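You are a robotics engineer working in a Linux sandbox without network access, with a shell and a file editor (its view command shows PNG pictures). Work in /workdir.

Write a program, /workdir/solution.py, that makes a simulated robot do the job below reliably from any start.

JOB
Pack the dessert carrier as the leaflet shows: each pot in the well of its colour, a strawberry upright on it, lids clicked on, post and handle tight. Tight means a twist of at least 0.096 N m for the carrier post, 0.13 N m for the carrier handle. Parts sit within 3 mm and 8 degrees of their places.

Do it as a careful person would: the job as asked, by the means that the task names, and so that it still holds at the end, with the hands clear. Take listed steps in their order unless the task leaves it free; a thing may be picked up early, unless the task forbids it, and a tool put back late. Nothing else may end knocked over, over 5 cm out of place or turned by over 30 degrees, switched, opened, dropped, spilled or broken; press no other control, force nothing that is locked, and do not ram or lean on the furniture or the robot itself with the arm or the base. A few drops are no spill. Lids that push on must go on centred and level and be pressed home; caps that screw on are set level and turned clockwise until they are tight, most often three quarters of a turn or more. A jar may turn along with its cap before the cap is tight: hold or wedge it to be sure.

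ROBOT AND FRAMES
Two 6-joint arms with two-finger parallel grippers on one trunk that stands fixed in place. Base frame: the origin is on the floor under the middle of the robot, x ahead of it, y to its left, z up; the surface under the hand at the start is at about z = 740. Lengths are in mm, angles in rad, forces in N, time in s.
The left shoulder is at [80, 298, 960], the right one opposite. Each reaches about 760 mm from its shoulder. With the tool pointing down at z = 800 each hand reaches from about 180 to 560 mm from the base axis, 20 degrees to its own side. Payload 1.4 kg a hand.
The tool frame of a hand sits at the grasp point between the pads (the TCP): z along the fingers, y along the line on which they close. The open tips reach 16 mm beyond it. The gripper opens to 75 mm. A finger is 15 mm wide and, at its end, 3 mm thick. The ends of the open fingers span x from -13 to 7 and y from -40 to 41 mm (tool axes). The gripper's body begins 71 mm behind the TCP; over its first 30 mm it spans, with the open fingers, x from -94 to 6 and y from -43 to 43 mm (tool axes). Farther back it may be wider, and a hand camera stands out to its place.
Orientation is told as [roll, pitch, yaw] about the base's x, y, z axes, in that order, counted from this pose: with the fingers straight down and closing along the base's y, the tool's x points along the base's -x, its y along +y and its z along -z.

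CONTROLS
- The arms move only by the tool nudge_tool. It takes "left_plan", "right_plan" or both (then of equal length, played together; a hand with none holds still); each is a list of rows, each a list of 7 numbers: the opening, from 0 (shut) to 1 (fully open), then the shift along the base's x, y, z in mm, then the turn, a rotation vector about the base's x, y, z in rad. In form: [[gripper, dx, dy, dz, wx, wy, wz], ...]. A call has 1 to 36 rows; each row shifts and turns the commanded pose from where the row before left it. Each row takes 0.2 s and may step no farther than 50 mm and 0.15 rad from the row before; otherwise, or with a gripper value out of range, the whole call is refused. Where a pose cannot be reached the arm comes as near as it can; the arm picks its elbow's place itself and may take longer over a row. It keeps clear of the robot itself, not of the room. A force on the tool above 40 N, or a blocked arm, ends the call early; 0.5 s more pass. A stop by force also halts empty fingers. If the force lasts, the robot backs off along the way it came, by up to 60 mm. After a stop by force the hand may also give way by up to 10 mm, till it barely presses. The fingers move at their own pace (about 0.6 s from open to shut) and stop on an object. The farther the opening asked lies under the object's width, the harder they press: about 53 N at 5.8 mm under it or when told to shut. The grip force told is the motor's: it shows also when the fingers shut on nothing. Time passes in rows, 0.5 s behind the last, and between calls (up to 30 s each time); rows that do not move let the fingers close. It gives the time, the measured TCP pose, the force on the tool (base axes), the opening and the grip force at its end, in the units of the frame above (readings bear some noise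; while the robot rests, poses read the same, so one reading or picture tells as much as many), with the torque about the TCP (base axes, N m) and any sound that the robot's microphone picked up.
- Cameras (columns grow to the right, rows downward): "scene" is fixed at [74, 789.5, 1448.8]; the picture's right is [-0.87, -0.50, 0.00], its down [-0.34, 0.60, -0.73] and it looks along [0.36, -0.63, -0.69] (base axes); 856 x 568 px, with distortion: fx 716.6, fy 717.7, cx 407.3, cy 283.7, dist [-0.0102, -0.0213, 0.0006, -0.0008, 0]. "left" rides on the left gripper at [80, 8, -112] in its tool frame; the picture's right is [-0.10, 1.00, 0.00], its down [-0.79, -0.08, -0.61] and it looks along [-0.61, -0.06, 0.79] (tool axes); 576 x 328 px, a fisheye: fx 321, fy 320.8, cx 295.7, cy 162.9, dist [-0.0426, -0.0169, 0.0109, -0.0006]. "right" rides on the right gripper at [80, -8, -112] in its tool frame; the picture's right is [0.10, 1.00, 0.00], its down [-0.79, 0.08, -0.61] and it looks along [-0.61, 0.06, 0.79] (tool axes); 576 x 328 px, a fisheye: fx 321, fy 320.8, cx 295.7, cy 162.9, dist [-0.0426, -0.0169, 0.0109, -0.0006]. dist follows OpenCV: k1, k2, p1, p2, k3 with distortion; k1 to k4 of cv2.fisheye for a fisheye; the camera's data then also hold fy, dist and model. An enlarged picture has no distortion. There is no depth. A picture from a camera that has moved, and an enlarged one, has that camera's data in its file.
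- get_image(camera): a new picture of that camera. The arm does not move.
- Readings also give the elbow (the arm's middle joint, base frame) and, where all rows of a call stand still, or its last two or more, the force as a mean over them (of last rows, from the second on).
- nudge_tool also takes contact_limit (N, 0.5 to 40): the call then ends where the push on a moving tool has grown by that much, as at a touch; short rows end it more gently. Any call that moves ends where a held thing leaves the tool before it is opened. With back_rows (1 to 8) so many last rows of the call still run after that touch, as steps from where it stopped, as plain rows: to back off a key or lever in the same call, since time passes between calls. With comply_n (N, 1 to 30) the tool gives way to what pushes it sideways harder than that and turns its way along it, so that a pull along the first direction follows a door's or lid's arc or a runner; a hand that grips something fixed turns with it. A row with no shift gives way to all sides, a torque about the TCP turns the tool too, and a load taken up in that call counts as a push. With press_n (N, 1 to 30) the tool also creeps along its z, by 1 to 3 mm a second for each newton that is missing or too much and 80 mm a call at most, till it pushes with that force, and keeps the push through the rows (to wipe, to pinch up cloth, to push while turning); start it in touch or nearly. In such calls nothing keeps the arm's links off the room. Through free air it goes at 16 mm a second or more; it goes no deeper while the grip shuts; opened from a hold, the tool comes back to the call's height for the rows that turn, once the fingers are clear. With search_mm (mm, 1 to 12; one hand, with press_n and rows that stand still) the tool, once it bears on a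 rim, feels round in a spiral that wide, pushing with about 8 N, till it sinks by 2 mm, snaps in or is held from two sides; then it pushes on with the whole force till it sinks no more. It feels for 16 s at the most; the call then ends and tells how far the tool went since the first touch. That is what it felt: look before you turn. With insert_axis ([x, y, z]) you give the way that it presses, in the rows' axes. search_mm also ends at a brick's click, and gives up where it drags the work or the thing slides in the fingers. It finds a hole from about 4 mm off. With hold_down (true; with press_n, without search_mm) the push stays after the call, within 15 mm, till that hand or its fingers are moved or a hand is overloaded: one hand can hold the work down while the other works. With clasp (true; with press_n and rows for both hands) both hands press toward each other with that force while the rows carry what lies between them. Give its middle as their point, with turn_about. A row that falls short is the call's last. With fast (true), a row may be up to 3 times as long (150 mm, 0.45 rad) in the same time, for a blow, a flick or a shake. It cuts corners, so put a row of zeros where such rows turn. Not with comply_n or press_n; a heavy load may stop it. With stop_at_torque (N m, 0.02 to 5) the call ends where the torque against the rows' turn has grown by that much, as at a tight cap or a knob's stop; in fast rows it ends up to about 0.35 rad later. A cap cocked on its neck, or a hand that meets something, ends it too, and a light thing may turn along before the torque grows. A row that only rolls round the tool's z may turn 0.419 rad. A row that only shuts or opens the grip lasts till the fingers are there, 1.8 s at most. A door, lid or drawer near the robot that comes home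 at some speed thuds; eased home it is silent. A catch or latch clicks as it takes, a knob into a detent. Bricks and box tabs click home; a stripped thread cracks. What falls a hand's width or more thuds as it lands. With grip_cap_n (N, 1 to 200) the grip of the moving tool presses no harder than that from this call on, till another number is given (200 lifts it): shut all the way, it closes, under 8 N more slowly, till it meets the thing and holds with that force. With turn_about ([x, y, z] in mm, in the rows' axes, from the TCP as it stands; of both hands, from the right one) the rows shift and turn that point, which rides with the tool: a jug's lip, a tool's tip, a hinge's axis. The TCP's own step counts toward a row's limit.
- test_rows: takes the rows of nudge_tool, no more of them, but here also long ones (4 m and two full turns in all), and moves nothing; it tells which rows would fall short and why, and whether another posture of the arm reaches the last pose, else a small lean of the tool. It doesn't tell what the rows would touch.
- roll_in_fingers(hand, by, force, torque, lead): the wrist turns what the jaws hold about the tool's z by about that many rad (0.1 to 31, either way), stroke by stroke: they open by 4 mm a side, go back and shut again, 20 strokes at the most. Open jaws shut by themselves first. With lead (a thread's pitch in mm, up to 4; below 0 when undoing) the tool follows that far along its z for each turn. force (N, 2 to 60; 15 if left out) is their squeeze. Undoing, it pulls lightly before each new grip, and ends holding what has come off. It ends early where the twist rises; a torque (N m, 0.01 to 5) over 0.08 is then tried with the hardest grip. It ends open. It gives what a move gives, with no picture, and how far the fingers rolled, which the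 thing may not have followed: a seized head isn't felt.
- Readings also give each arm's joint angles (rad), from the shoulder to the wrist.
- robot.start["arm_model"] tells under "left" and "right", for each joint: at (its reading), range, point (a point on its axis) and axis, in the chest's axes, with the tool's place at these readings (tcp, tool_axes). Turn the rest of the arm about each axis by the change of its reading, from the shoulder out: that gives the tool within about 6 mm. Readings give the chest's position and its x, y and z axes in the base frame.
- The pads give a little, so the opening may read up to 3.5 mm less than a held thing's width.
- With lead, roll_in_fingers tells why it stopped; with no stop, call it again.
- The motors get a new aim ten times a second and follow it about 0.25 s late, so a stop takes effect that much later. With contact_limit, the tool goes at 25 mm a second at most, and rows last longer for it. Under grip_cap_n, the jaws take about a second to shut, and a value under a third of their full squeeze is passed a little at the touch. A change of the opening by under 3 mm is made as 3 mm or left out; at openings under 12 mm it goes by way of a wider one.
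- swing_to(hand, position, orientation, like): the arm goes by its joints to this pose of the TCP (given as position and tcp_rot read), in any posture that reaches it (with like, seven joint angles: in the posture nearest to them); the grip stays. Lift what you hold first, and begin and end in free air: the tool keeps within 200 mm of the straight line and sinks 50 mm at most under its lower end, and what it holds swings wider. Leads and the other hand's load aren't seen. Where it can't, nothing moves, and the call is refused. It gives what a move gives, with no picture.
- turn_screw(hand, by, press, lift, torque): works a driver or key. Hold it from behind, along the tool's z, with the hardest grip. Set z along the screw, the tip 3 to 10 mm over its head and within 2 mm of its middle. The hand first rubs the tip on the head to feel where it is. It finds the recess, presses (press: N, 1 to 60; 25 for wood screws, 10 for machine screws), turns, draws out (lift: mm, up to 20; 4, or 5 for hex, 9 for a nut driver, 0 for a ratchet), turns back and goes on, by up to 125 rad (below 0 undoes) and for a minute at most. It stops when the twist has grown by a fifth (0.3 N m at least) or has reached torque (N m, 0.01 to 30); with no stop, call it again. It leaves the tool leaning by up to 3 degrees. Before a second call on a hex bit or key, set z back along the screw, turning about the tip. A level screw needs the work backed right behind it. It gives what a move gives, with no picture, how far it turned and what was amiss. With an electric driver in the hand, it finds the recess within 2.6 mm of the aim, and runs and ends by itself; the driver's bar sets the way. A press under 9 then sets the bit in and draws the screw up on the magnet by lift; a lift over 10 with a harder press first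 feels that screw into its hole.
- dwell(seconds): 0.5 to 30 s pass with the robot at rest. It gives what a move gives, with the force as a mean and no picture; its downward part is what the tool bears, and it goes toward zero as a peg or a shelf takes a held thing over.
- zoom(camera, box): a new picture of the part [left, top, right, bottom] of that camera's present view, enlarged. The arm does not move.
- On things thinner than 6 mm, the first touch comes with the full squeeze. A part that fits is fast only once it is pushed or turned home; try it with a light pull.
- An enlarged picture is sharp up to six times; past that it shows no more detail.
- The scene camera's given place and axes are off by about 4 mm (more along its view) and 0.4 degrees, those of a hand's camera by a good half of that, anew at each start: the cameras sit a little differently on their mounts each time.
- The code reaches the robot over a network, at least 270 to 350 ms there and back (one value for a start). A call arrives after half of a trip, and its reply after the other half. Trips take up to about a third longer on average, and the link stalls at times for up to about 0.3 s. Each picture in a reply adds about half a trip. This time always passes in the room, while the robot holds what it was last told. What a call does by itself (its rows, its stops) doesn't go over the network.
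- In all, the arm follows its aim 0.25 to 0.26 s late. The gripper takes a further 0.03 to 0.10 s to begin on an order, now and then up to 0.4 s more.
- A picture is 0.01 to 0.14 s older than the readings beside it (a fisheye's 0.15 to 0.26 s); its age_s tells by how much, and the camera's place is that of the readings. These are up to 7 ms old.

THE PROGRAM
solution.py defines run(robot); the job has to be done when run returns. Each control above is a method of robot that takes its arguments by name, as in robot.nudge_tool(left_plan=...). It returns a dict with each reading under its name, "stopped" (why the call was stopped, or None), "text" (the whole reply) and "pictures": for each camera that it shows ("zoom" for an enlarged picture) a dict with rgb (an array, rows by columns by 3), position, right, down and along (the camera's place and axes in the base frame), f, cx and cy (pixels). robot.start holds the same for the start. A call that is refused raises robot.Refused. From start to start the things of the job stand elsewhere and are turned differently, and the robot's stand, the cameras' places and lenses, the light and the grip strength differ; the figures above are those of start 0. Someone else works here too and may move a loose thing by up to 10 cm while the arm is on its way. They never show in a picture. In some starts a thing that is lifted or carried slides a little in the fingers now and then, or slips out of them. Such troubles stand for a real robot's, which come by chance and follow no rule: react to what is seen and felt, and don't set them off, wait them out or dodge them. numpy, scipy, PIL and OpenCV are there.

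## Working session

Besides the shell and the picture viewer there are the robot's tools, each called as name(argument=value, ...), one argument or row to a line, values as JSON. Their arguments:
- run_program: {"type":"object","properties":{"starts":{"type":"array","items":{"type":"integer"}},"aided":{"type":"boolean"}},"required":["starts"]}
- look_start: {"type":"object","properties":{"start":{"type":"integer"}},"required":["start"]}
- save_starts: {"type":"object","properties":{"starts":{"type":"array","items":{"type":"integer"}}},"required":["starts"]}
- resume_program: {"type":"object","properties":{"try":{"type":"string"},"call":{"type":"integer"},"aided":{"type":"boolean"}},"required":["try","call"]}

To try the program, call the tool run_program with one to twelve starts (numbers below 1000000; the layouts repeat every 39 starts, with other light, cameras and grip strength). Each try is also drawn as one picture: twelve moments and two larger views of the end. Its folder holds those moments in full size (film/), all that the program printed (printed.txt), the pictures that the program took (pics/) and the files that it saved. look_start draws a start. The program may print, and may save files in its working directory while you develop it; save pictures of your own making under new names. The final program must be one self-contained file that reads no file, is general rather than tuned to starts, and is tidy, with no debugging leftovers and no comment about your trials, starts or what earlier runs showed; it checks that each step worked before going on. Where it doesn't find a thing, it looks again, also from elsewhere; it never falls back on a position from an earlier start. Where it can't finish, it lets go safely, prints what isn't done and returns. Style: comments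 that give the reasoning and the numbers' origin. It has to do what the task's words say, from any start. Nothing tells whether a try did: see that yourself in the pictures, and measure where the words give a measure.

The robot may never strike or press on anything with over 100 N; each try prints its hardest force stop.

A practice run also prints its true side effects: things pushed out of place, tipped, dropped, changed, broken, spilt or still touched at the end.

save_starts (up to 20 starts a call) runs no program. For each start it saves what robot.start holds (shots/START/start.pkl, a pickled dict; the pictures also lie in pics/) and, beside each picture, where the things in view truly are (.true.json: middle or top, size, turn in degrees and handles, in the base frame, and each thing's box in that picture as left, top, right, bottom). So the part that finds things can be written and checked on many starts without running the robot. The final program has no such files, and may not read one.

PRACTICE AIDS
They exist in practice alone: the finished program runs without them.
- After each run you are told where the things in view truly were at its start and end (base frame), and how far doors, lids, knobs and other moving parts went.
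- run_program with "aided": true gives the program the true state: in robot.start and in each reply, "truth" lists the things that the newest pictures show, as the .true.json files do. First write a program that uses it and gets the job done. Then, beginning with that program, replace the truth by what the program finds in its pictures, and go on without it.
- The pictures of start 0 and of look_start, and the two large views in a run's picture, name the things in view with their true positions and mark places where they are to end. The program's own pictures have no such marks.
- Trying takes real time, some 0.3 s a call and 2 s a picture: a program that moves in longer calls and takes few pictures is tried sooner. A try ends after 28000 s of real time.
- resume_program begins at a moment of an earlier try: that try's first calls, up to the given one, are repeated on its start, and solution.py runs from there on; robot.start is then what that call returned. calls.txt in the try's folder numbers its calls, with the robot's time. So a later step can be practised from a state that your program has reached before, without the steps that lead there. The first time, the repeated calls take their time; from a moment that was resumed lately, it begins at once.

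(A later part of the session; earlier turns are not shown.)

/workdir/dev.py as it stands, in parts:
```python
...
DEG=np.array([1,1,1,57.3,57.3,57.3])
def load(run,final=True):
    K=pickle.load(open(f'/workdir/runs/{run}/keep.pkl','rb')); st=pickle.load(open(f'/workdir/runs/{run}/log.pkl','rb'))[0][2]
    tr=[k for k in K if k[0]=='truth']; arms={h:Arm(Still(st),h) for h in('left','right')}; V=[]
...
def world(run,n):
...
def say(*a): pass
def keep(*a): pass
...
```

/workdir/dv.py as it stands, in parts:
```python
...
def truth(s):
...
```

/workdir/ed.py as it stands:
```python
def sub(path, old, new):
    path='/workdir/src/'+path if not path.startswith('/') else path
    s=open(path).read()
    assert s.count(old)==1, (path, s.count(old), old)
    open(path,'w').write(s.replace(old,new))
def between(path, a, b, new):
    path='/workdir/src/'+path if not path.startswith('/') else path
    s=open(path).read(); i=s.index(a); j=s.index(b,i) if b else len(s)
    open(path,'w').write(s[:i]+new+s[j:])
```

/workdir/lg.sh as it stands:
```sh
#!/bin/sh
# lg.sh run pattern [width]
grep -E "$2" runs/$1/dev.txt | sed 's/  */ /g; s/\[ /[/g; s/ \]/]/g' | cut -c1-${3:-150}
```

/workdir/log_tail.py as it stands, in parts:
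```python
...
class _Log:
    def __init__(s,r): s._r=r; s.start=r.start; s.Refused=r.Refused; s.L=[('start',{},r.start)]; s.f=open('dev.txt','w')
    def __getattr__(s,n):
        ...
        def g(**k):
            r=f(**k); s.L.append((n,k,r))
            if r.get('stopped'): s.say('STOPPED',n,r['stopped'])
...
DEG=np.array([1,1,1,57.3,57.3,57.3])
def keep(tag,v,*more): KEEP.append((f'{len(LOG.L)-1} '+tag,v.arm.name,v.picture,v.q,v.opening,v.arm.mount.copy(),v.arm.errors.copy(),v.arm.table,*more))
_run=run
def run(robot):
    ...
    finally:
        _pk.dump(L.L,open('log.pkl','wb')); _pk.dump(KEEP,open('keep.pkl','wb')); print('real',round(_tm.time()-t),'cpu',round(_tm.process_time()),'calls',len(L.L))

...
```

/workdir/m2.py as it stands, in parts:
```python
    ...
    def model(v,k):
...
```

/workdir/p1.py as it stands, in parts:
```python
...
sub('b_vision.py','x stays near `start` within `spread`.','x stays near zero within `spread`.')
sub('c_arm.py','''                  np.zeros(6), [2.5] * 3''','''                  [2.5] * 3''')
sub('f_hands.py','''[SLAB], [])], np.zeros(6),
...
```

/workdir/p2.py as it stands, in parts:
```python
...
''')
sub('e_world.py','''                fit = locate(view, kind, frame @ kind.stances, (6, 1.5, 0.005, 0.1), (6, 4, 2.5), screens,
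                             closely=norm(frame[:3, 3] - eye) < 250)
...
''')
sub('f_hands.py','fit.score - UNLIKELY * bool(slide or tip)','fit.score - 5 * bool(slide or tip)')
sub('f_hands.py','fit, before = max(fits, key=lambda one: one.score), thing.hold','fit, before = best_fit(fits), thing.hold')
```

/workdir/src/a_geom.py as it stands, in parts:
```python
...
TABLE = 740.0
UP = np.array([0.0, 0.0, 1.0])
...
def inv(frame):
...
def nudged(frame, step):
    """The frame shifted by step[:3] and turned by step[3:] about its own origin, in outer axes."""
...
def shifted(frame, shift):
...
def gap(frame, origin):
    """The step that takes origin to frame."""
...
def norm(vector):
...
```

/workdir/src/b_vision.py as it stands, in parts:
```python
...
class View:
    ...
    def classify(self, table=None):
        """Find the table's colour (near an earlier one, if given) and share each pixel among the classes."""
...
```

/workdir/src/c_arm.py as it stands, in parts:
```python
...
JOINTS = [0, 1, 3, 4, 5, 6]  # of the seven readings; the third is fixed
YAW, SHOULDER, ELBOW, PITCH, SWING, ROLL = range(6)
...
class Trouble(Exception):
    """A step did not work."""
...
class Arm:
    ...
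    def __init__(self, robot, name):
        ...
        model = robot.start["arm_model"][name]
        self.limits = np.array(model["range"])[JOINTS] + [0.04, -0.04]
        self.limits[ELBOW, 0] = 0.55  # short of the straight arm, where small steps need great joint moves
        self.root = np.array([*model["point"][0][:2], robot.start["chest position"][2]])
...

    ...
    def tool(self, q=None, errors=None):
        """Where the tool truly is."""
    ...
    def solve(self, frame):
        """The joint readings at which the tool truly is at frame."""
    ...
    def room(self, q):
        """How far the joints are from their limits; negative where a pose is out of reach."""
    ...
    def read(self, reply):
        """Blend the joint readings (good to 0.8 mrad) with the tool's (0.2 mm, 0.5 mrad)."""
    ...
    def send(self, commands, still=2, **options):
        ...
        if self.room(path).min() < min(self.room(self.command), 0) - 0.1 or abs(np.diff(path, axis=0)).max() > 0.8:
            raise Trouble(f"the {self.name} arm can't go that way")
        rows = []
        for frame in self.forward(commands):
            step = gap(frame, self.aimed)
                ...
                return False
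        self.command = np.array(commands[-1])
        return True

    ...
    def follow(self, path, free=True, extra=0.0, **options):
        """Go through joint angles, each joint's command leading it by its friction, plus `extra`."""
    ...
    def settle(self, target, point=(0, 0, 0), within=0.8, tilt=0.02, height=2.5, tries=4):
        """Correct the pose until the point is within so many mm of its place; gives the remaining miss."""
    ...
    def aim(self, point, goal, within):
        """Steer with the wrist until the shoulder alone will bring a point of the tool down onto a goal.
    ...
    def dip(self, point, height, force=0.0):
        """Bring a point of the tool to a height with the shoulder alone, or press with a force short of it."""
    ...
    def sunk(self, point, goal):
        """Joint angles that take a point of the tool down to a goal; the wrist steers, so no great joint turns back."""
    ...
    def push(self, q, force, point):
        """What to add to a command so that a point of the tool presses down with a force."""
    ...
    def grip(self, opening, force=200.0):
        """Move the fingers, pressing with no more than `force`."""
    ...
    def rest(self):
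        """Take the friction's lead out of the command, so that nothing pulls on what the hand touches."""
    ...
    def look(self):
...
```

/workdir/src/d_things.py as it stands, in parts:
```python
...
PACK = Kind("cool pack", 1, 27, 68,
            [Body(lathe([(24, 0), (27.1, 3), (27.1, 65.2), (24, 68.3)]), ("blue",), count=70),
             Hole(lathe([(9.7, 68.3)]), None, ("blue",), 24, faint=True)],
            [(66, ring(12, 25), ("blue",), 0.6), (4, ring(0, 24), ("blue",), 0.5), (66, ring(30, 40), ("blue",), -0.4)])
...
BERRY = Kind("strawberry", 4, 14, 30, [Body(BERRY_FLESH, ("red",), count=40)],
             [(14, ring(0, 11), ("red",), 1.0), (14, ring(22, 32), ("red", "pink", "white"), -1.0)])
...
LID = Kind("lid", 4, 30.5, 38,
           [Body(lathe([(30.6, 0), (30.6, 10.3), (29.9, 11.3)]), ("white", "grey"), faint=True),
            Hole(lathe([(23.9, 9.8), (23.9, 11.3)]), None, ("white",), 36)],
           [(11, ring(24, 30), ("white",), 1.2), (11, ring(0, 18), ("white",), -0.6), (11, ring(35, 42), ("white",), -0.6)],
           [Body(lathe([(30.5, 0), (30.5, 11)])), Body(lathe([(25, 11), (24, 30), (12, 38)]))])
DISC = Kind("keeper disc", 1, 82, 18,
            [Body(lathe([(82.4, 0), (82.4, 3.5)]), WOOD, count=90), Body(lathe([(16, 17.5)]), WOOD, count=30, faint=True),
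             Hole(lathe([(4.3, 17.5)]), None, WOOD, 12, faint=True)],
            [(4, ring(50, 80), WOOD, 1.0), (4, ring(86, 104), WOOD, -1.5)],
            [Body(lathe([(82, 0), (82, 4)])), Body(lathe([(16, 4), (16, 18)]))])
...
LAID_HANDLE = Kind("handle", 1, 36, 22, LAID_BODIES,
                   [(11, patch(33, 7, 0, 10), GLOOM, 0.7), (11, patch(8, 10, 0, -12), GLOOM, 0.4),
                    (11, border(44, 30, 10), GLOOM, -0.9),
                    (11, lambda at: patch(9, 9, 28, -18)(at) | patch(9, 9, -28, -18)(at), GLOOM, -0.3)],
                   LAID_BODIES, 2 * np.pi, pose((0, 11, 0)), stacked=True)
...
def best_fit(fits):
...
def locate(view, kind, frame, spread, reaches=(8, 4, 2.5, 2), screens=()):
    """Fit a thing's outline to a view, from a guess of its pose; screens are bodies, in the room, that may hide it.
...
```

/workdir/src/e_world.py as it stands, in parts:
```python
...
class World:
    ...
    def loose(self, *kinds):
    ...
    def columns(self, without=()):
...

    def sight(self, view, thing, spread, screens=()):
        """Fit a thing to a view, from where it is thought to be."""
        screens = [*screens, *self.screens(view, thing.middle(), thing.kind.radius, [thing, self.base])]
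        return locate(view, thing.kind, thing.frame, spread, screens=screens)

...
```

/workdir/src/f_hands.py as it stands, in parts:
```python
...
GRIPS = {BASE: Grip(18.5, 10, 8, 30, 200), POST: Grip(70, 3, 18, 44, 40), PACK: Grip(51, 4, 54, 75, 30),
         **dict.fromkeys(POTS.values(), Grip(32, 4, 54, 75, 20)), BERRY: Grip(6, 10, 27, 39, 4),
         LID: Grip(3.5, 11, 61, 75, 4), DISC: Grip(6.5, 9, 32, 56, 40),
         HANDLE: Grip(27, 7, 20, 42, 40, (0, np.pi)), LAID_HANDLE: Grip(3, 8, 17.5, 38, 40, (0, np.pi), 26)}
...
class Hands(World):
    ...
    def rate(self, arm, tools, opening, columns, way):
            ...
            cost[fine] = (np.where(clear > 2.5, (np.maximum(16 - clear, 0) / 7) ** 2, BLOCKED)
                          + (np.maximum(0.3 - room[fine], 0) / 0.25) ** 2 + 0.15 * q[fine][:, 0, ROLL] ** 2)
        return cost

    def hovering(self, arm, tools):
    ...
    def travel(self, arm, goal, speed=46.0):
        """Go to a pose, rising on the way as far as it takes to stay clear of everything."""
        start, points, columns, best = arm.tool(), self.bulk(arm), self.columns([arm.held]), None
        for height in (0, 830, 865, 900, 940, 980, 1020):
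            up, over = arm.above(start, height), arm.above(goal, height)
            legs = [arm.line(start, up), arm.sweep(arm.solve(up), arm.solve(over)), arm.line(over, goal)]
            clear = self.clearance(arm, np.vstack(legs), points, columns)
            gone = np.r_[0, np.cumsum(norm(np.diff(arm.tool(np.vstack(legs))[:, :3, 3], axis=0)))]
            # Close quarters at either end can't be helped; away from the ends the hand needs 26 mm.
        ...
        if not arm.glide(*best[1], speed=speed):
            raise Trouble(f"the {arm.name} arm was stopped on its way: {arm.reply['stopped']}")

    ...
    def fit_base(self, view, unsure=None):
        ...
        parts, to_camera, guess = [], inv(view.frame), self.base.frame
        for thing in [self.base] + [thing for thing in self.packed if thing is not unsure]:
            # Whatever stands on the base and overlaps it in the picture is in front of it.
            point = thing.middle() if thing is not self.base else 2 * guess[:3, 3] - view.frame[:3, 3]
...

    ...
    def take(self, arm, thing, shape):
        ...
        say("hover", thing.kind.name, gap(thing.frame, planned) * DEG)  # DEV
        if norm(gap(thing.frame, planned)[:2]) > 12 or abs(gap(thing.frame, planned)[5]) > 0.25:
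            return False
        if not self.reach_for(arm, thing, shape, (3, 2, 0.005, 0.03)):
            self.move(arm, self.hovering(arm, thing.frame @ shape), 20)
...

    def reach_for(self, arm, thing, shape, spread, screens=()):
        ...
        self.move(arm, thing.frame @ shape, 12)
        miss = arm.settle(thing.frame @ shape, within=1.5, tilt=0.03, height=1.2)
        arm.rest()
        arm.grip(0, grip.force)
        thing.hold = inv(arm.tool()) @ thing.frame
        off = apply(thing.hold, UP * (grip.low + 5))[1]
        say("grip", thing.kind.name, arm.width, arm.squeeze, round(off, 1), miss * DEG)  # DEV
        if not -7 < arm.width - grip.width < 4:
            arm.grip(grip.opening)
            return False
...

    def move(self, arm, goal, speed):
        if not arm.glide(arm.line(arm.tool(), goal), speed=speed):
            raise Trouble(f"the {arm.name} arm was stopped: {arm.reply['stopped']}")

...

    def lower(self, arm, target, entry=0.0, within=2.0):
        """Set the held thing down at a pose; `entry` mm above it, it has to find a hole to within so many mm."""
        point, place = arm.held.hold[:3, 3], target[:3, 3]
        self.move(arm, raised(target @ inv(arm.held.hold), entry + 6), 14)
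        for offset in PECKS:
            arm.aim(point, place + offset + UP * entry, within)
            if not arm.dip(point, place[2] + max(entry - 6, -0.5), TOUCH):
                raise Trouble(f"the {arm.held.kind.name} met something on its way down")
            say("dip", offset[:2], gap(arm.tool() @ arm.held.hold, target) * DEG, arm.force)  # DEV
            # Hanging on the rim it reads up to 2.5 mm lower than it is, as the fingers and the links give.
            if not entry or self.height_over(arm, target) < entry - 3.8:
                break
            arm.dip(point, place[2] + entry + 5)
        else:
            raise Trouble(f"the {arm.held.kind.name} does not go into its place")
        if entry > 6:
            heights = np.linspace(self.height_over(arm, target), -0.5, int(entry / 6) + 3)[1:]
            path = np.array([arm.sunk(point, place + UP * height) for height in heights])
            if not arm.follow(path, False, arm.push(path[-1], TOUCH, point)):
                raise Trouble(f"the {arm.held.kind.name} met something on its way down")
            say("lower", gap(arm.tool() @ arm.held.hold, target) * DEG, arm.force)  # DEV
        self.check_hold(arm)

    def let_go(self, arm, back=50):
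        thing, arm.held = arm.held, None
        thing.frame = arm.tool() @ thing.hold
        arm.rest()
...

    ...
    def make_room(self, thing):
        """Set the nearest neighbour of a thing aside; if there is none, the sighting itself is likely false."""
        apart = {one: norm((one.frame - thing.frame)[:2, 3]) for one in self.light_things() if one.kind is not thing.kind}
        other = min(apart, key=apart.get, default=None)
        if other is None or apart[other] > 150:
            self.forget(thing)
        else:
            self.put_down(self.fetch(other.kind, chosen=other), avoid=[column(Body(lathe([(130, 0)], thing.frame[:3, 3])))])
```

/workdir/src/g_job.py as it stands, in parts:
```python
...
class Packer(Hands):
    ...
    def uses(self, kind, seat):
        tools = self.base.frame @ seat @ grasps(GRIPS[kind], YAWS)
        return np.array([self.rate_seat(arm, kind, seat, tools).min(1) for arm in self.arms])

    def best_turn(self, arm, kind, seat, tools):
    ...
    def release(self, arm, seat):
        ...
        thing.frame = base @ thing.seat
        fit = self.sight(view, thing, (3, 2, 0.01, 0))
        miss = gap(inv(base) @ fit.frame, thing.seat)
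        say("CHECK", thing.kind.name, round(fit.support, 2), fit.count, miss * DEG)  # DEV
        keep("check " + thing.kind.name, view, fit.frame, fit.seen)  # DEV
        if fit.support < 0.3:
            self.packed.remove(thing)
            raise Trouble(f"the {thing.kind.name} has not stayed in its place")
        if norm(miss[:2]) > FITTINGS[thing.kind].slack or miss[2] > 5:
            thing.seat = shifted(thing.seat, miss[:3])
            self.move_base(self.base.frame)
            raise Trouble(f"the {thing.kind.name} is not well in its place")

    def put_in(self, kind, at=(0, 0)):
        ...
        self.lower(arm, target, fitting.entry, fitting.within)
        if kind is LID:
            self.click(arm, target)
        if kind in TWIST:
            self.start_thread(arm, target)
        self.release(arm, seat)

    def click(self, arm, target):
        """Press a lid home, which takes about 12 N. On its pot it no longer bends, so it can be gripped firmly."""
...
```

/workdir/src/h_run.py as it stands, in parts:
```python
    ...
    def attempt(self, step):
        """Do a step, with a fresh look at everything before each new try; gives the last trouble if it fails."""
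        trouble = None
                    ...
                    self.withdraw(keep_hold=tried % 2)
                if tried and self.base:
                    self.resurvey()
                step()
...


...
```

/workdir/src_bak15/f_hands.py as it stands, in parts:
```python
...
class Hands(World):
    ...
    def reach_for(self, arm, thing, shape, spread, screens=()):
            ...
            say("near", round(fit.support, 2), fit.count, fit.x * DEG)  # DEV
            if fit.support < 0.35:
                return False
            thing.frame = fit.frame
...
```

View /workdir/v/a.png

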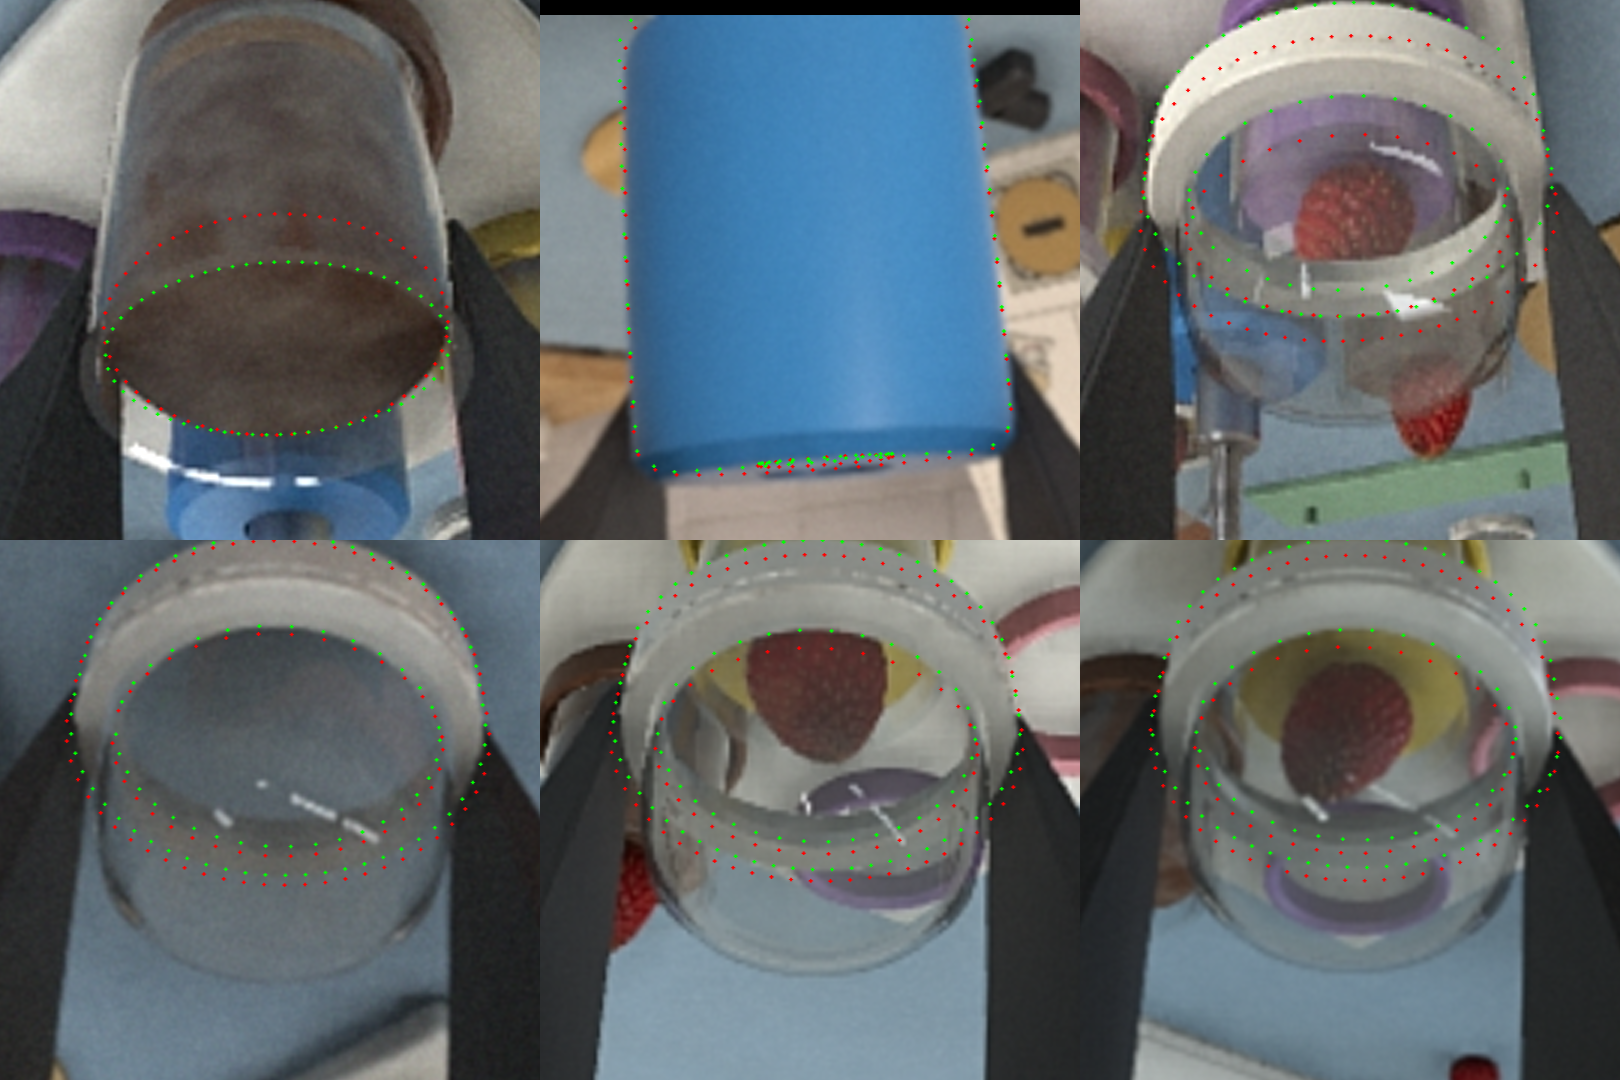

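```bash
cd /workdir && python3 t_h4.py straw 019_start58 019_start67 019_start46 016_start8 016_start33 2>&1 | tail -20; cat > t_b3.py <<'EOF'
exec(open('dev.py').read())
ims=[]
for run in sys.argv[1:]:
    V,_=load(run)
    for v in V:
        if 'check straw' in v.tag or 'near straw' in v.tag:
            v.classify(v.tab); v.frame=v.frame; fr=v.more[0]
            f=locate(v,BERRY,fr,(3,2,.01,0)); print(run,v.tag,round(f.support,2),f.count,(f.x*DEG).round(1))
EOF
python3 t_b3.py 019_start58 019_start67 019_start46; ./lg.sh 019_start58 'CHECK straw'; ./lg.sh 019_start67 'CHECK straw';./lg.sh 019_start46 'CHECK straw'; ls runs/019_start58 | head -50 | tr '\n' ' '
```

```text
019_start58 320 held strawberry 0.83 20 [-1.3 -0.2 -0.8  0.  -0.2 -0. ] 0 1.3
019_start58 343 held strawberry 0.78 21 [-0.7 -0.1 -0.7  0.  -0.1 -0. ] 0 1.7
019_start67 346 held strawberry 0.71 17 [-1.3 -0.  -0.2 -0.  -0.4 -0. ] 0 1.5
019_start67 367 held strawberry 0.72 18 [-1.7  0.  -0.7 -0.  -0.4  0. ] 0 1.3
019_start67 393 held strawberry 0.5 12 [-0.8 -0.  -0.3  0.  -0.2  0. ] 0 1.3
019_start46 313 held strawberry 0.81 22 [-1.6  0.1 -0.8 -0.  -0.3 -0. ] 0 1.2
019_start46 338 held strawberry 0.78 18 [-1.4  0.  -0.5 -0.  -0.3  0. ] 0 1.0
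019_start46 359 held strawberry 0.67 16 [-1.6 -0.1 -0.6  0.  -0.4 -0. ] 0 1.1
019_start46 386 held strawberry 0.54 14 [-1.6 -0.1 -0.7  0.  -0.3 -0. ] 0 1.2
016_start8 132 held strawberry 0.73 19 [-1.1 -0.2 -0.9  0.  -0.2 -0. ] 0 1.5
016_start33 77 held strawberry 0.7 19 [-1.9 -0.1 -0.8  0.  -0.5 -0. ] 0 1.1
15
019_start58 283 near strawberry 0.82 33 [-0.   0.9  0.6 -0.   0.   0. ]
019_start58 307 check strawberry 0.85 34 [-0.1  1.2  0.4 -0.  -0.   0. ]
019_start58 312 near strawberry 0.72 29 [ 1.5 -0.9  0.2  0.   0.  -0. ]
019_start58 330 check strawberry 0.9 36 [ 1.4 -0.6  0.3 -0.   0.   0. ]
019_start58 334 near strawberry 0.85 34 [ 0.2  0.   0.2  0.  -0.   0. ]
019_start58 352 check strawberry 0.9 36 [ 0.   0.1 -0.   0.   0.   0. ]
019_start58 356 near strawberry 0.0 0 [0. 0. 0. 0. 0. 0.]
019_start58 361 near strawberry 0.85 34 [-0.3 -0.5 -0.   0.   0.  -0. ]
019_start58 379 check strawberry 0.85 34 [-0.6 -0.2 -0.3 -0.  -0.   0. ]
019_start67 313 near strawberry 0.85 34 [ 1.7  0.2  1.3 -0.   0.   0. ]
019_start67 332 check strawberry 0.88 35 [ 0.7 -0.1  0.3 -0.   0.   0. ]
019_start67 336 near strawberry 0.68 27 [1.1 0.5 0.2 0.  0.  0. ]
019_start67 354 check strawberry 0.82 33 [ 0.5 -1.4  0.6  0.   0.   0. ]
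019_start67 358 near strawberry 0.7 28 [ 1.  -1.3  1.   0.   0.   0. ]
019_start67 378 check strawberry 0.88 35 [-1.1 -1.1  0.3  0.  -0.   0. ]
019_start67 382 near strawberry 0.92 37 [ 0.2  0.2  1.  -0.  -0.   0. ]
019_start67 400 check strawberry 0.92 37 [ 1.   0.8  0.4 -0.   0.  -0. ]
019_start46 305 near strawberry 0.82 33 [ 0.7  1.6  1.  -0.  -0.   0. ]
019_start46 323 check strawberry 0.82 33 [ 1.6  0.7  0.8 -0.   0.   0. ]
019_start46 327 near strawberry 0.9 36 [ 0.4 -1.5  0.9  0.   0.  -0. ]
019_start46 347 check strawberry 0.88 35 [ 0.7 -1.2  0.5 -0.   0.  -0. ]
019_start46 351 near strawberry 0.8 32 [ 0.6  1.7  0.8 -0.   0.   0. ]
019_start46 368 check strawberry 0.85 34 [-0.3 -1.6  0.3  0.  -0.   0. ]
019_start46 374 near strawberry 0.75 30 [ 1.5  0.5  1.1 -0.   0.  -0. ]
019_start46 395 check strawberry 0.9 36 [ 0.8 -0.2  0.   0.   0.  -0. ]
307 CHECK strawberry 0.68 27 [-0.61 -1.05 -0.48 0.01 -0.01 -0.]
330 CHECK strawberry 0.62 25 [-1.17 -0.38 0.05 0. -0.01 -0.]
352 CHECK strawberry 0.65 26 [0.29 -0.61 0.1 0. 0. 0.]
379 CHECK strawberry 0.68 27 [1.13 0.25 0.12 -0. 0.01 0.]
332 CHECK strawberry 0.6 24 [-1.28 -0.4 -0.04 0. -0.02 -0.]
354 CHECK strawberry 0.62 25 [0.46 1.69 -0.27 -0.01 -0. 0.]
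378 CHECK strawberry 0.57 23 [1.63 -0.69 -0.66 -0. 0.02 0.]
400 CHECK strawberry 0.85 34 [-0.23 -0.15 0.69 0.01 -0.01 0.]
323 CHECK strawberry 0.62 25 [-0.1 -1.12 -0.07 0.01 -0. -0.]
347 CHECK strawberry 0.68 27 [-1.16 1.45 -0.75 -0.02 -0.01 0.]
368 CHECK strawberry 0.57 23 [0.16 1.03 -0.71 -0.02 0.01 0.]
395 CHECK strawberry 0.48 19 [-0.4 -1.07 -0.04 0.01 -0.01 -0.]
calls.txt ck_175.pkl ck_197.pkl ck_217.pkl ck_238.pkl ck_258.pkl ck_278.pkl ck_307.pkl ck_330.pkl ck_352.pkl ck_379.pkl ck_414.pkl ck_442.pkl ck_473.pkl ck_48.pkl ck_505.pkl ck_530.pkl ck_587.pkl ck_70.pkl ck_891.pkl ck_892.pkl dev.txt film film.png keep.pkl log.pkl pics printed.txt solution.py 
```

```bash
cd /workdir && for s in 58 67 46 43; do awk '/ put /{} / held /{k=$3" "$4} / dip /{d=$0} / lower /{d=$0} / press /{p=$0} / CHECK /{print d; print "      ",$0}' runs/019_start$s/dev.txt | sed 's/  */ /g; s/\[ /[/g; s/ \]/]/g' | paste - - | cut -c1-170; done
```

```text
193 lower [-2.89 3.17 0.58 0.4 0.45 0.16] [-0.34 0.7 8.56]	 197 CHECK cool pack 0.74 45 [-0.1 0.6 -0.43 -0.07 -0. -0.]
213 lower [0.66 -0.54 -1.19 0.11 0.32 0.2] [-0.24 0.62 2.72]	 217 CHECK yellow pot 0.95 57 [-0.59 -0.39 -0.84 0.07 0.03 0.]
234 lower [0.28 2.14 0.03 1.12 0.49 -0.02] [0.01 0.53 5.08]	 238 CHECK pink pot 0.92 55 [0.4 0. -0.27 -0. 0.07 0.]
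254 lower [-0.61 0.99 0.31 0.41 0.56 0.09] [-0.78 0.83 4.67]	 258 CHECK purple pot 0.83 50 [0.07 0.19 -0.26 0.04 0.01 0.]
274 lower [0.11 0.89 0.27 0.18 0.57 0.09] [0.64 -0.18 1.99]	 278 CHECK brown pot 0.85 51 [-0.46 -0.01 -0.43 -0.09 -0.08 -0.]
303 dip [0. 0.] [0.88 -0.39 -2.31 0.76 0.49 -0.38] [-0.73 -0.49 3.62]	 307 CHECK strawberry 0.68 27 [-0.61 -1.05 -0.48 0.01 -0.01 -0.]
326 dip [0. 0.] [-1.03 -0.89 1. 0.34 0.57 -0.18] [-1.46 1.58 2.95]	 330 CHECK strawberry 0.62 25 [-1.17 -0.38 0.05 0. -0.01 -0.]
348 dip [0. 0.] [-0.18 0.2 -3.21 0.78 0.07 -0.44] [-0.96 0.51 1.99]	 352 CHECK strawberry 0.65 26 [0.29 -0.61 0.1 0. 0. 0.]
375 dip [0. 0.] [-1.49 0.99 -4.66 0.79 0.66 -0.12] [-2.21 0.89 1.36]	 379 CHECK strawberry 0.68 27 [1.13 0.25 0.12 -0. 0.01 0.]
403 lower [0.49 -0.51 3.73 0.65 0.13 0.05] [-0.01 1.01 4.86]	 414 CHECK lid 0.87 83 [-0.35 -0.2 1.09 -0.04 0. -0.]
433 lower [-1.01 -0.94 1.26 -1.06 1. -0.2] [-0.58 -0.23 5.18]	 442 CHECK lid 0.96 91 [-0.61 0.52 1.04 -0.04 -0. -0.]
464 lower [-0.43 1.13 0.92 0.36 1.15 0.26] [-0.37 -0.2 4.59]	 473 CHECK lid 0.89 85 [0.18 0.04 -0.62 0.05 -0.03 -0.]
496 lower [-1.68 0.51 -0.23 0.23 1.3 0.18] [-0.75 0.56 2.96]	 505 CHECK lid 0.78 75 [0.33 -0.32 -0.47 0.03 0.05 0.]
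526 lower [0.24 -1.94 -0.54 -1. 1.51 -0.41] [0.27 0.21 5.23]	 530 CHECK keeper disc 0.88 70 [-1.89 -2.43 1.76 -0.2 -0.06 0.]
226 lower [-1.05 1.32 -3.66 -0.25 -0.38 0.02] [0.2 0.01 2.76]	 230 CHECK cool pack 0.76 31 [0.24 0.49 0.07 -0.04 -0.04 -0.]
246 lower [-0.11 1.46 0.24 1.07 0.24 -0.23] [0.74 0.38 6.]	 250 CHECK yellow pot 0.88 53 [0.03 0.01 -0.23 -0.02 0.04 0.]
266 lower [-0.47 1.24 0.25 0.56 0.82 0.08] [-0.5 0.69 4.13]	 270 CHECK pink pot 0.88 53 [-0.34 -0.14 -0.1 -0.01 0.01 0.]
286 lower [0.73 -0.46 -0.03 0.23 0.2 -0.03] [0.76 -0.13 -0.73]	 290 CHECK purple pot 0.88 53 [-0.11 0.11 -0.81 0.07 0.02 0.]
305 lower [0.97 0.17 -0.38 0.57 0.23 -0.02] [-0.44 0.56 5.97]	 309 CHECK brown pot 0.94 34 [-0.42 -0.53 0.11 0.08 -0.01 -0.]
328 dip [0. 0.] [-0.84 -0.07 -1.55 0.71 0.26 -0.09] [-1.08 0.99 3.02]	 332 CHECK strawberry 0.6 24 [-1.28 -0.4 -0.04 0. -0.02 -0.]
350 dip [0. 0.] [-0.38 0.58 -2.94 0.27 0.61 0.27] [-0.37 0.25 1.94]	 354 CHECK strawberry 0.62 25 [0.46 1.69 -0.27 -0.01 -0. 0.]
374 dip [0. 0.] [0.33 0.78 -3.18 -0.47 0.47 0.06] [0.4 -0.28 3.24]	 378 CHECK strawberry 0.57 23 [1.63 -0.69 -0.66 -0. 0.02 0.]
396 dip [0. 0.] [-0.34 -0. 0.09 0.78 0.43 0.01] [-1.74 2.25 2.21]	 400 CHECK strawberry 0.85 34 [-0.23 -0.15 0.69 0.01 -0.01 0.]
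420 lower [-1.15 -1.25 0.22 -1.24 0.97 -0.09] [-0.38 -0.16 3.26]	 429 CHECK lid 0.96 91 [-0.61 0.51 1.39 -0.05 -0.02 0.]
449 lower [-1.67 0.77 -1.53 0.48 0.87 -0.05] [-0.67 -0.09 3.32]	 458 CHECK lid 0.89 85 [1.06 0.22 0.41 -0.05 0. -0.]
496 lower [-0.72 0.32 3.78 -0.88 0.19 0.11] [-1.72 0.53 4.63]	 505 CHECK lid 0.91 87 [-0.62 0.15 0.53 -0.03 0.01 0.]
209 lower [-2.03 2.87 -0.65 0.1 0.84 -0.02] [-0.09 0.21 7.45]	 213 CHECK cool pack 0.71 44 [-0.52 0.08 0.02 0.05 -0.04 -0.]
237 lower [0.33 1.63 -0.32 0.97 0.11 -0.06] [-0.88 1.31 3.14]	 241 CHECK yellow pot 1.0 60 [0.23 0.11 0.02 -0. -0.04 -0.]
258 lower [-0.66 1.34 0.1 0.54 0.92 0.07] [-0.87 0.75 4.3]	 262 CHECK pink pot 0.92 55 [0.07 -0.06 -0.03 -0.04 -0.04 0.]
278 lower [-0.14 1.34 0.21 0.06 0.44 0.16] [-0.62 0.34 1.77]	 282 CHECK purple pot 0.8 48 [-0.21 0.13 0.12 0.03 -0.03 -0.]
297 lower [0.57 0.54 0.28 0.15 0.67 -0.13] [0.51 -0.1 2.16]	 301 CHECK brown pot 0.92 55 [-0.28 -0.05 -0.62 -0.02 0.04 0.]
319 dip [0. 0.] [-1.37 -0.25 -0.25 0.38 0.69 -0.25] [-1.56 1.2 2.38]	 323 CHECK strawberry 0.62 25 [-0.1 -1.12 -0.07 0.01 -0. -0.]
343 dip [0. 0.] [-0.52 1.2 -1.73 0.17 0.72 0.06] [-0.71 0.23 3.67]	 347 CHECK strawberry 0.68 27 [-1.16 1.45 -0.75 -0.02 -0.01 0.]
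364 dip [0. 0.] [0.03 0.99 -2.67 0.33 0.52 0.24] [-0.59 0.41 2.22]	 368 CHECK strawberry 0.57 23 [0.16 1.03 -0.71 -0.02 0.01 0.]
391 dip [0. 0.] [-0.74 -1.06 -1.97 0.18 0.32 -0.15] [-1.11 0.54 3.27]	 395 CHECK strawberry 0.48 19 [-0.4 -1.07 -0.04 0.01 -0.01 -0.]
417 lower [-2.11 -0.88 -0.27 -0.63 1.74 0.05] [-0.24 -0.14 6.45]	 426 CHECK lid 0.93 88 [-0.23 -0.4 1.3 0.03 -0.05 0.]
446 lower [-0.89 1.29 2. 0.07 1.26 0.26] [-0.93 0.73 4.68]	 455 CHECK lid 0.96 91 [-0.83 1.28 1.1 -0.05 -0.03 -0.]
472 lower [-1.38 0.1 -0.12 -0.01 1.3 0.13] [-0.35 0.7 4.56]	 481 CHECK lid 0.88 84 [-0.42 0.62 0.24 -0.01 -0.01 0.]
498 lower [0.12 -0.82 0.19 -0.09 0.56 -0.2] [-0.68 -0.31 3.77]	 507 CHECK lid 0.94 90 [-0.57 -0.06 0.03 -0.04 0. 0.]
525 lower [-1.86 -2.78 -1.76 -2.02 1.76 -0.15] [0.19 -0.07 7.17]	 529 CHECK keeper disc 0.88 68 [-1.13 -2.93 -0.2 -0.11 -0.2 0.]
313 lower [0.24 2.73 -0.82 -0.24 -0.14 -0.45] [-0.7 0.5 8.51]	 317 CHECK cool pack 0.84 37 [-0.13 -0.18 -0.16 0.06 -0.03 -0.]
335 lower [-0.34 -0.14 1.16 0.13 0.5 0.03] [-1.17 -1.07 5.13]	 339 CHECK yellow pot 0.97 58 [0.57 0.45 0.32 0.05 -0.02 -0.]
359 lower [0.94 1.46 -0.8 0.2 1. 0.2] [-0.1 0.62 4.07]	 363 CHECK pink pot 0.87 52 [0.1 0.32 0.14 -0.03 0. 0.]
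389 lower [-1.21 -1.61 4.11 1.7 3.08 -0.58] [-1.97 0.74 3.34]	 393 CHECK purple pot 0.32 19 [-0.26 0.2 -0.3 0.02 0. -0.]
```

```bash
cd /workdir && ./lg.sh 019_start43 '^3(7[4-9]|8[0-9]|9[0-3]) ' 130; ./lg.sh 019_start67 '^(47[2-9]|4[89][0-9]|51[6-9]) ' 130; ls runs/019_start43/film | tr '\n' ' '
```

```text
374 grip purple pot 52.9 16.7 1.9 [0.19 1.44 -0.91 -0.38 -0.27 -0.11]
375 put 0.1 25
375 travel left 0 1.6 [498.44 16.08 837.08]
377 held purple pot 0.9 45 [-1.96 -0.01 -0.25 0.03 3.94 -0.02] [1.05 0.45 1.49 0.5 0.66 0.54]
377 base 0.59 113 [-2.8 -2.03 0.78 -0.08 -0.1 -0.04] [1.07 1.16 0.84 0.38 0.38 0.54]
379 aim [-0.75 -1.44]
380 aim [0.84 -0.81]
381 dip [0. 0.] [-1.05 0.15 6.41 0.93 1.29 -0.38] [-1.88 0.88 1.34]
382 aim [3.54 0.15]
383 aim [-2.36 -0.37]
384 aim [2.34 -3.21]
385 aim [-2.31 -0.08]
386 aim [3.66 -1.95]
387 aim [-0.45 0.43]
388 dip [1.73 1.] [-0.61 0.62 5.4 2.09 2.83 -0.38] [-3.4 0.88 1.83]
389 lower [-1.21 -1.61 4.11 1.7 3.08 -0.58] [-1.97 0.74 3.34]
393 base 0.66 194 [4.51 3.9 1.23 0.08 -0.23 0.13] [0.34 0.62 0.39 0.27 0.22 0.31]
393 CHECK purple pot 0.32 19 [-0.26 0.2 -0.3 0.02 0. -0.]
393 CKPT put the purple pot in its well None
393 travel left 0 -4.0 [250. 300. 1020.]
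472 grip lid 58.1 4.5 0.1 [-0.04 -0.02 -0.71 -0.21 0.41 -0.23]
473 put 0.1 23
473 travel left 940 0.0 [526.71 155.3 876.13]
475 held lid 0.35 29 [0.08 -0.09 0.18 0.01 -0.05 -0.] [0.67 0.42 1.37 0.55 1.25 0.57]
475 base 0.71 161 [-2.9 -0.75 -0.8 -0.35 -0.18 -0.84] [0.55 0.57 0.54 0.32 0.3 0.37]
477 aim [3.23 -1.58]
478 aim [1.01 -1.74]
479 aim [0.96 -1.2]
480 aim [0.62 -0.84]
481 aim [0.68 -0.73]
482 dip [0. 0.] [-0.83 1.29 6.9 -0.38 0.45 0.1] [-1.11 0.55 4.27]
483 aim [1.57 -0.18]
484 aim [0.81 -0.47]
485 aim [0.91 -0.52]
486 aim [0.93 -0.46]
487 aim [0.84 -0.24]
488 dip [1.73 1.] [0.09 1.43 5.82 -0.44 0.37 0.15] [-0.54 0.32 4.4]
489 aim [-0.61 1.5]
490 aim [0.03 1.34]
491 aim [-0.13 0.65]
492 dip [0. 2.] [0.07 1.9 5.37 -0.36 0.26 0.14] [-1.13 0.19 3.8]
493 aim [-2.73 -0.67]
494 aim [-0.78 0.05]
495 dip [-1.73 1.] [-0.68 0.76 4.02 -0.87 0.21 0.19] [-1.41 0.63 4.1]
496 lower [-0.72 0.32 3.78 -0.88 0.19 0.11] [-1.72 0.53 4.63]
499 press 6 [-0.44 0.69 3.27 -0.88 0.19 0.2] [-0.78 0.44 7.64] 59.3 False
516 grip lid 58.1 4.9 0.9 [-0.95 0.71 -1.49 0.16 0.14 0.25]
517 put 1.1 28
517 travel right 900 0.0 [476.3 6.35 876.41]
518 STOPPED nudge_tool stopped in row 8 (right hand): the held thing left the tool; the commanded pose is now the measured one
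518 SOUND thud, thud, thud
519 TROUBLE the right arm was stopped on its way: stopped in row 8 (right hand): the held thing left the tool; the commanded pose 
00_0s.png 01_42s.png 02_96s.png 03_163s.png 04_246s.png 05_354s.png 06_498s.png 07_696s.png 08_955s.png 09_1118s.png 10_1310s.png 11_1501s.png 
```

```bash
cd /workdir && cat > p3.py <<'EOF'
from ed import *
# arm
sub('c_arm.py','''        self.limits = np.array(model["range"])[JOINTS] + [0.04, -0.04]
''','''        self.stops = np.array(model["range"])[JOINTS] + [0.005, -0.005]
        self.limits = self.stops + [0.035, -0.035]
''')
sub('c_arm.py','''            raise Trouble(f"the {self.name} arm can't go that way")
        rows = []
''','''            raise Trouble(f"the {self.name} arm can't go that way")
        commands, rows = np.clip(commands, *self.stops.T), []
''')
sub('c_arm.py','''        self.command = np.array(commands[-1])''','''        self.command = commands[-1]''')
# grips
sub('f_hands.py','''BERRY: Grip(6, 10, 27, 39, 4),
         LID: Grip(3.5, 11, 61, 75, 4), DISC: Grip(6.5, 9, 32, 56, 40),''','''BERRY: Grip(4, 10, 27, 39, 4),
         LID: Grip(14, 8, 49.6, 70, 4), DISC: Grip(6, 9, 32, 56, 40),''')
sub('f_hands.py','''                          + (np.maximum(0.3 - room[fine], 0) / 0.25) ** 2 + 0.15 * q[fine][:, 0, ROLL] ** 2)
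''','''                          + (np.maximum(0.3 - room[fine], 0) / 0.25) ** 2 + 0.15 * q[fine][:, 0, ROLL] ** 2
                          + (np.maximum(0.9 - q[fine][:, 0, ELBOW], 0) / 0.1) ** 2)  # a stretched arm is hard to steer
''')
between('f_hands.py','        start, points, columns, best = arm.tool()','            up, over = ','''        start, points, columns, best = arm.tool(), self.bulk(arm), self.columns([arm.held]), None
        # On a long way it keeps above all the loose parts, whether the map has them or not.
        drop = -min((points @ end[2, :3]).min() for end in (start, goal))
        least = (TABLE + PACK.height + 20 + drop) * (norm(gap(goal, start)[:2]) > 60)
        for height in np.unique(np.maximum((0, 830, 865, 900, 940, 980, 1020), least)):
''')
sub('f_hands.py','''raise Trouble(f"the {arm.name} arm was stopped on its way: {arm.reply['stopped']}")''','''raise Trouble(f"the {arm.name} arm did not get to its goal")''')
sub('f_hands.py','''raise Trouble(f"the {arm.name} arm was stopped: {arm.reply['stopped']}")''','''raise Trouble(f"the {arm.name} arm did not get to its goal")''')
sub('f_hands.py','''[thing for thing in self.packed if thing is not unsure]:
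''','''[thing for thing in self.packed if thing is not unsure and thing.kind is not BERRY]:
''')
sub('f_hands.py','''        if norm(gap(thing.frame, planned)[:2]) > 12 or abs(gap(thing.frame, planned)[5]) > 0.25:
            return False
''','''        way = arm.solve(np.array([backed(thing.frame @ shape, back) for back in (0, 24, 50)]))
        if (norm(gap(thing.frame, planned)[:2]) > 12 or norm(gap(thing.frame, planned)[3:]) > 0.25
                or self.clearance(arm, way, self.bulk(arm), self.columns([thing, *self.stacked(thing.frame)])).min() < 0):
            return False
''')
sub('f_hands.py','''        miss = arm.settle(thing.frame @ shape, within=1.5, tilt=0.03, height=1.2)
        arm.rest()
        arm.grip(0, grip.force)
''','''        miss = arm.settle(thing.frame @ shape, within=1.5, tilt=0.03, height=1.2)
        say("miss", miss * DEG) if norm(miss[:3]) > 3 else 0  # DEV
        if norm(miss[:3]) > 0.2 * thing.kind.height:
            return False
        if arm.q[ELBOW] > 0.8:  # a stretched arm would spring back
            arm.rest()
        arm.grip(0, grip.force)
''')
between('f_hands.py','    def lower(','    def let_go(','''    def lower(self, arm, target, entry=0.0, within=2.0):
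        """Set the held thing down at a pose; `entry` mm above it, it has to find a hole to within so many mm."""
        thing, place = arm.held, target[:3, 3]
        for tried, offset in enumerate(PECKS):
            if not tried or self.sight_held(arm.look()) > 2:
                self.move(arm, raised(target @ inv(thing.hold), entry + 6), 14)
            point = thing.hold[:3, 3]
            arm.aim(point, place + offset + UP * entry, within)
            if not arm.dip(point, place[2] + max(entry - 6, -0.5), TOUCH):
                raise Trouble(f"the {thing.kind.name} met something on its way down")
            say("dip", offset[:2], gap(arm.tool() @ arm.held.hold, target) * DEG, arm.force)  # DEV
            # Hanging on the rim it reads up to 2.5 mm lower than it is, as the fingers and the links give.
            if not entry or self.height_over(arm, target) < entry - 3.8:
                break
            arm.dip(point, place[2] + entry + 6)
        else:
            raise Trouble(f"the {thing.kind.name} does not go into its place")
        if entry > 6:
            heights = np.linspace(self.height_over(arm, target), -0.5, int(entry / 6) + 3)[1:]
            path = np.array([arm.sunk(point, place + UP * height) for height in heights])
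            if not arm.follow(path, False, arm.push(path[-1], TOUCH, point)):
                raise Trouble(f"the {thing.kind.name} met something on its way down")
            say("lower", gap(arm.tool() @ arm.held.hold, target) * DEG, arm.force)  # DEV
        self.check_hold(arm)

''')
sub('f_hands.py','''        """Set the nearest neighbour of a thing aside; if there is none, the sighting itself is likely false."""
''','''        """Set the nearest neighbour of a thing aside; if there is none, the sighting itself is likely false."""
        if thing.kind is LAID_HANDLE:  # or move the handle, by the end of its bar that is no good for passing it on
            shapes = grasps(GRIPS[LAID_HANDLE]._replace(aside=-29), (0, np.pi))
            costs = np.array([self.rate_pick(arm, thing, thing.frame @ shapes) for arm in self.arms])
            if costs.min() < BLOCKED:
                arm, shape = self.choose(costs + LEAN_COSTS[:, None], shapes, thing)
                if self.take(arm, thing, shape):
                    self.lift(arm)
                    self.put_down(arm)
                return
''')
# job
sub('g_job.py','''        return np.array([self.rate_seat(arm, kind, seat, tools).min(1) for arm in self.arms])
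''','''        blind = (kind is PACK) * (LEANS > 0.6)  # from over the post, a camera that leans more looks past the base
        return np.array([self.rate_seat(arm, kind, seat, tools).min(1) + BLOCKED * blind for arm in self.arms])
''')
sub('g_job.py','''        fit = self.sight(view, thing, (3, 2, 0.01, 0))
''','''        fit = self.sight(view, thing, (3, 2, 0.01, 0))
        if fit.support < 0.55:
            fit = best_fit([fit, self.sight(view, thing, (8, 5, 0.1, 0), reaches=(24, 12, 6, 3, 2))])
''')
sub('g_job.py','''        if fit.support < 0.3:
            self.packed.remove(thing)''','''        if fit.support < 0.35:
            self.packed.remove(thing)''')
sub('g_job.py','''        if norm(miss[:2]) > FITTINGS[thing.kind].slack or miss[2] > 5:
            thing.seat = shifted(thing.seat, miss[:3])
''','''        if norm(miss[:2]) > FITTINGS[thing.kind].slack or miss[2] > 4.5 or norm(miss[3:5]) > 0.1:
            thing.seat = nudged(thing.seat, miss)
''')
sub('g_job.py','''        if kind is LID:
            self.click(arm, target)
        if kind in TWIST:
            self.start_thread(arm, target)
''','''        if kind is LID:
            self.click(arm, target)
        elif kind in TWIST:
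            self.start_thread(arm, target)
        elif self.height_over(arm, target) > 3:
            raise Trouble(f"the {kind.name} does not go all the way down")
''')
sub('e_world.py','''    def sight(self, view, thing, spread, screens=()):''','''    def sight(self, view, thing, spread, screens=(), **options):''')
sub('e_world.py','''thing.frame, spread, screens=screens)''','''thing.frame, spread, screens=screens, **options)''')
sub('h_run.py','''                if tried and self.base:
''','''                if tried > any(arm.held for arm in self.arms) and self.base:
''')
sub('h_run.py','''"""Do a step, with a fresh look at everything before each new try; gives the last trouble if it fails."""''','''"""Do a step; gives the last trouble if it fails.

        A part in hand gets a second try at once; all other tries begin with a fresh look at everything.
        """''')
EOF
python3 p3.py
python3 - <<'EOF'
import re
s=open('/workdir/log_tail.py').read()
s=s.replace("s.L=[('start',{},r.start)]; s.f=open('dev.txt','w')","s.L=[('start',{},r.start)]; s.f=open('dev.txt','w'); s.k=open('keep.pkl','wb')")
s=s.replace("r=f(**k); s.L.append((n,k,r))","r=f(**k); s.L.append((n,k,{a:b for a,b in r.items() if a not in('pictures','text')}))")
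s=s.replace("def keep(tag,v,*more): KEEP.append((f'{len(LOG.L)-1} '+tag,v.arm.name,v.picture,v.q,v.opening,v.arm.mount.copy(),v.arm.errors.copy(),v.arm.table,*more))","def keep(tag,v,*more): _pk.dump((f'{len(LOG.L)-1} '+tag,v.arm.name,v.picture,v.q,v.opening,v.arm.mount.copy(),v.arm.errors.copy(),v.arm.table,*more),LOG.k)")
s=s.replace(" _pk.dump(KEEP,open('keep.pkl','wb'));"," L.k.close();")
s=s.replace("'calls',len(L.L))","'calls',len(L.L),'MB',__import__('resource').getrusage(0).ru_maxrss//1024)")
open('/workdir/log_tail.py','w').write(s)
s=open('/workdir/dev.py').read()
s=s.replace("def load(run,final=True):\n    K=pickle.load(open(f'/workdir/runs/{run}/keep.pkl','rb'));","def unp(p):\n    f=open(p,'rb'); K=[]\n    while True:\n        try: K.append(pickle.load(f))\n        except Exception: return K[0] if K and isinstance(K[0],list) else K\ndef load(run,final=True):\n    K=unp(f'/workdir/runs/{run}/keep.pkl');")
open('/workdir/dev.py','w').write(s)
EOF
cat > t_mr.py <<'EOF'
exec(open('dev.py').read())
W=world('019_start46',529); t=W.loose(LAID_HANDLE)[0]
for aside in (26,-29,-26):
    shapes = grasps(GRIPS[LAID_HANDLE]._replace(aside=aside), (0, np.pi))
    print(aside,np.array([W.rate_pick(arm, t, t.frame @ shapes) for arm in W.arms]).transpose(0,2,1).round(1))
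EOF
python3 t_mr.py; df -h /workdir | tail -1; du -sh runs
```

```text
26 [[[200.  200.  200.  100.  100.  100.  100.  100.5 100.8 101.1 101.3 101.5]
  [200.  200.  200.  100.  100.  100.  100.  100.5 100.8 101.1 101.3 101.5]]

 [[100.  100.  100.  100.  100.  100.  100.  100.5 100.8 101.1 101.3 101.5]
  [100.  100.  100.2 100.  100.  100.  100.  100.6 100.9 101.1 101.3 101.6]]]
-29 [[[100.  100.  100.  100.  100.  100.  100.  100.5 100.8 101.1 101.3 101.5]
  [100.  100.  100.  100.  100.  100.  100.  100.5 100.8 101.1 101.3 101.5]]

 [[100.  100.  100.  100.  100.  100.  100.  100.5 100.8 101.1 101.3 101.5]
  [100.    1.8   1.    1.    1.    1.    1.    1.6   1.9   2.1   2.3 101.6]]]
-26 [[[100.  100.  100.  100.  100.  100.  100.  100.5 100.8 101.1 101.3 101.5]
  [100.  100.  100.  100.  100.  100.  100.  100.5 100.8 101.1 101.3 101.5]]

 [[100.  100.  100.  100.  100.  100.  100.  100.5 100.8 101.1 101.3 101.5]
  [100.    2.    1.    1.    1.    1.    1.    1.6   1.9   2.1   2.3 101.6]]]
/dev/vda        252G  6.2G   76G   8% /
4.1G	runs
```

```bash
cd /workdir && cat > p4.py <<'EOF'
from ed import *
sub('f_hands.py','''            costs = np.array([self.rate_pick(arm, thing, thing.frame @ shapes) for arm in self.arms])
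            if costs.min() < BLOCKED:
''','''            costs = np.array([self.rate_pick(arm, thing, thing.frame @ shapes) for arm in self.arms])
            costs[:, LEANS < 0.4] = BLOCKED  # the fingers' backs would touch the stem
            if costs.min() < BLOCKED:
''')
EOF
python3 p4.py; ls runs | grep -E 'start(5|44|83)$'; python3 - <<'EOF'
import dv
for s in (5,44,83,122,161): print([(t['centre'],t['tilt'],t['yaw']) for t in dv.truth(s) if 'straw' in t['name'] and t['tilt']])
print([ (t['name'][:8],t['centre']) for t in dv.truth(5)])
EOF
```

```text
009_start5
[([299.0, 314.0, 750.0], 121, -93.0)]
[([299.0, 314.0, 750.0], 121, -93.0)]
[([299.0, 314.0, 750.0], 121, -93.0)]
[([299.0, 314.0, 750.0], 121, -93.0)]
[([299.0, 314.0, 750.0], 121, -93.0)]
[('carrier ', [443.0, 56.0, 754.0]), ('strawber', [251.0, 124.0, 770.0]), ('small st', [483.0, 381.0, 755.0]), ('lemon fl', [365.0, 304.0, 770.0]), ('small st', [182.0, 99.0, 755.0]), ('chocolat', [638.0, 262.0, 770.0]), ('small st', [378.0, 395.0, 755.0]), ('blueberr', [297.0, 549.0, 770.0]), ('small st', [299.0, 314.0, 750.0]), ('cool pac', [482.0, 453.0, 774.0]), ('keeper d', [471.0, -181.0, 749.0]), ('dome lid', [347.0, -418.0, 759.0]), ('dome lid', [213.0, -234.0, 759.0]), ('dome lid', [242.0, 34.0, 759.0]), ('dome lid', [253.0, -139.0, 759.0]), ('carrier ', [244.0, -324.0, 808.0])]
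```

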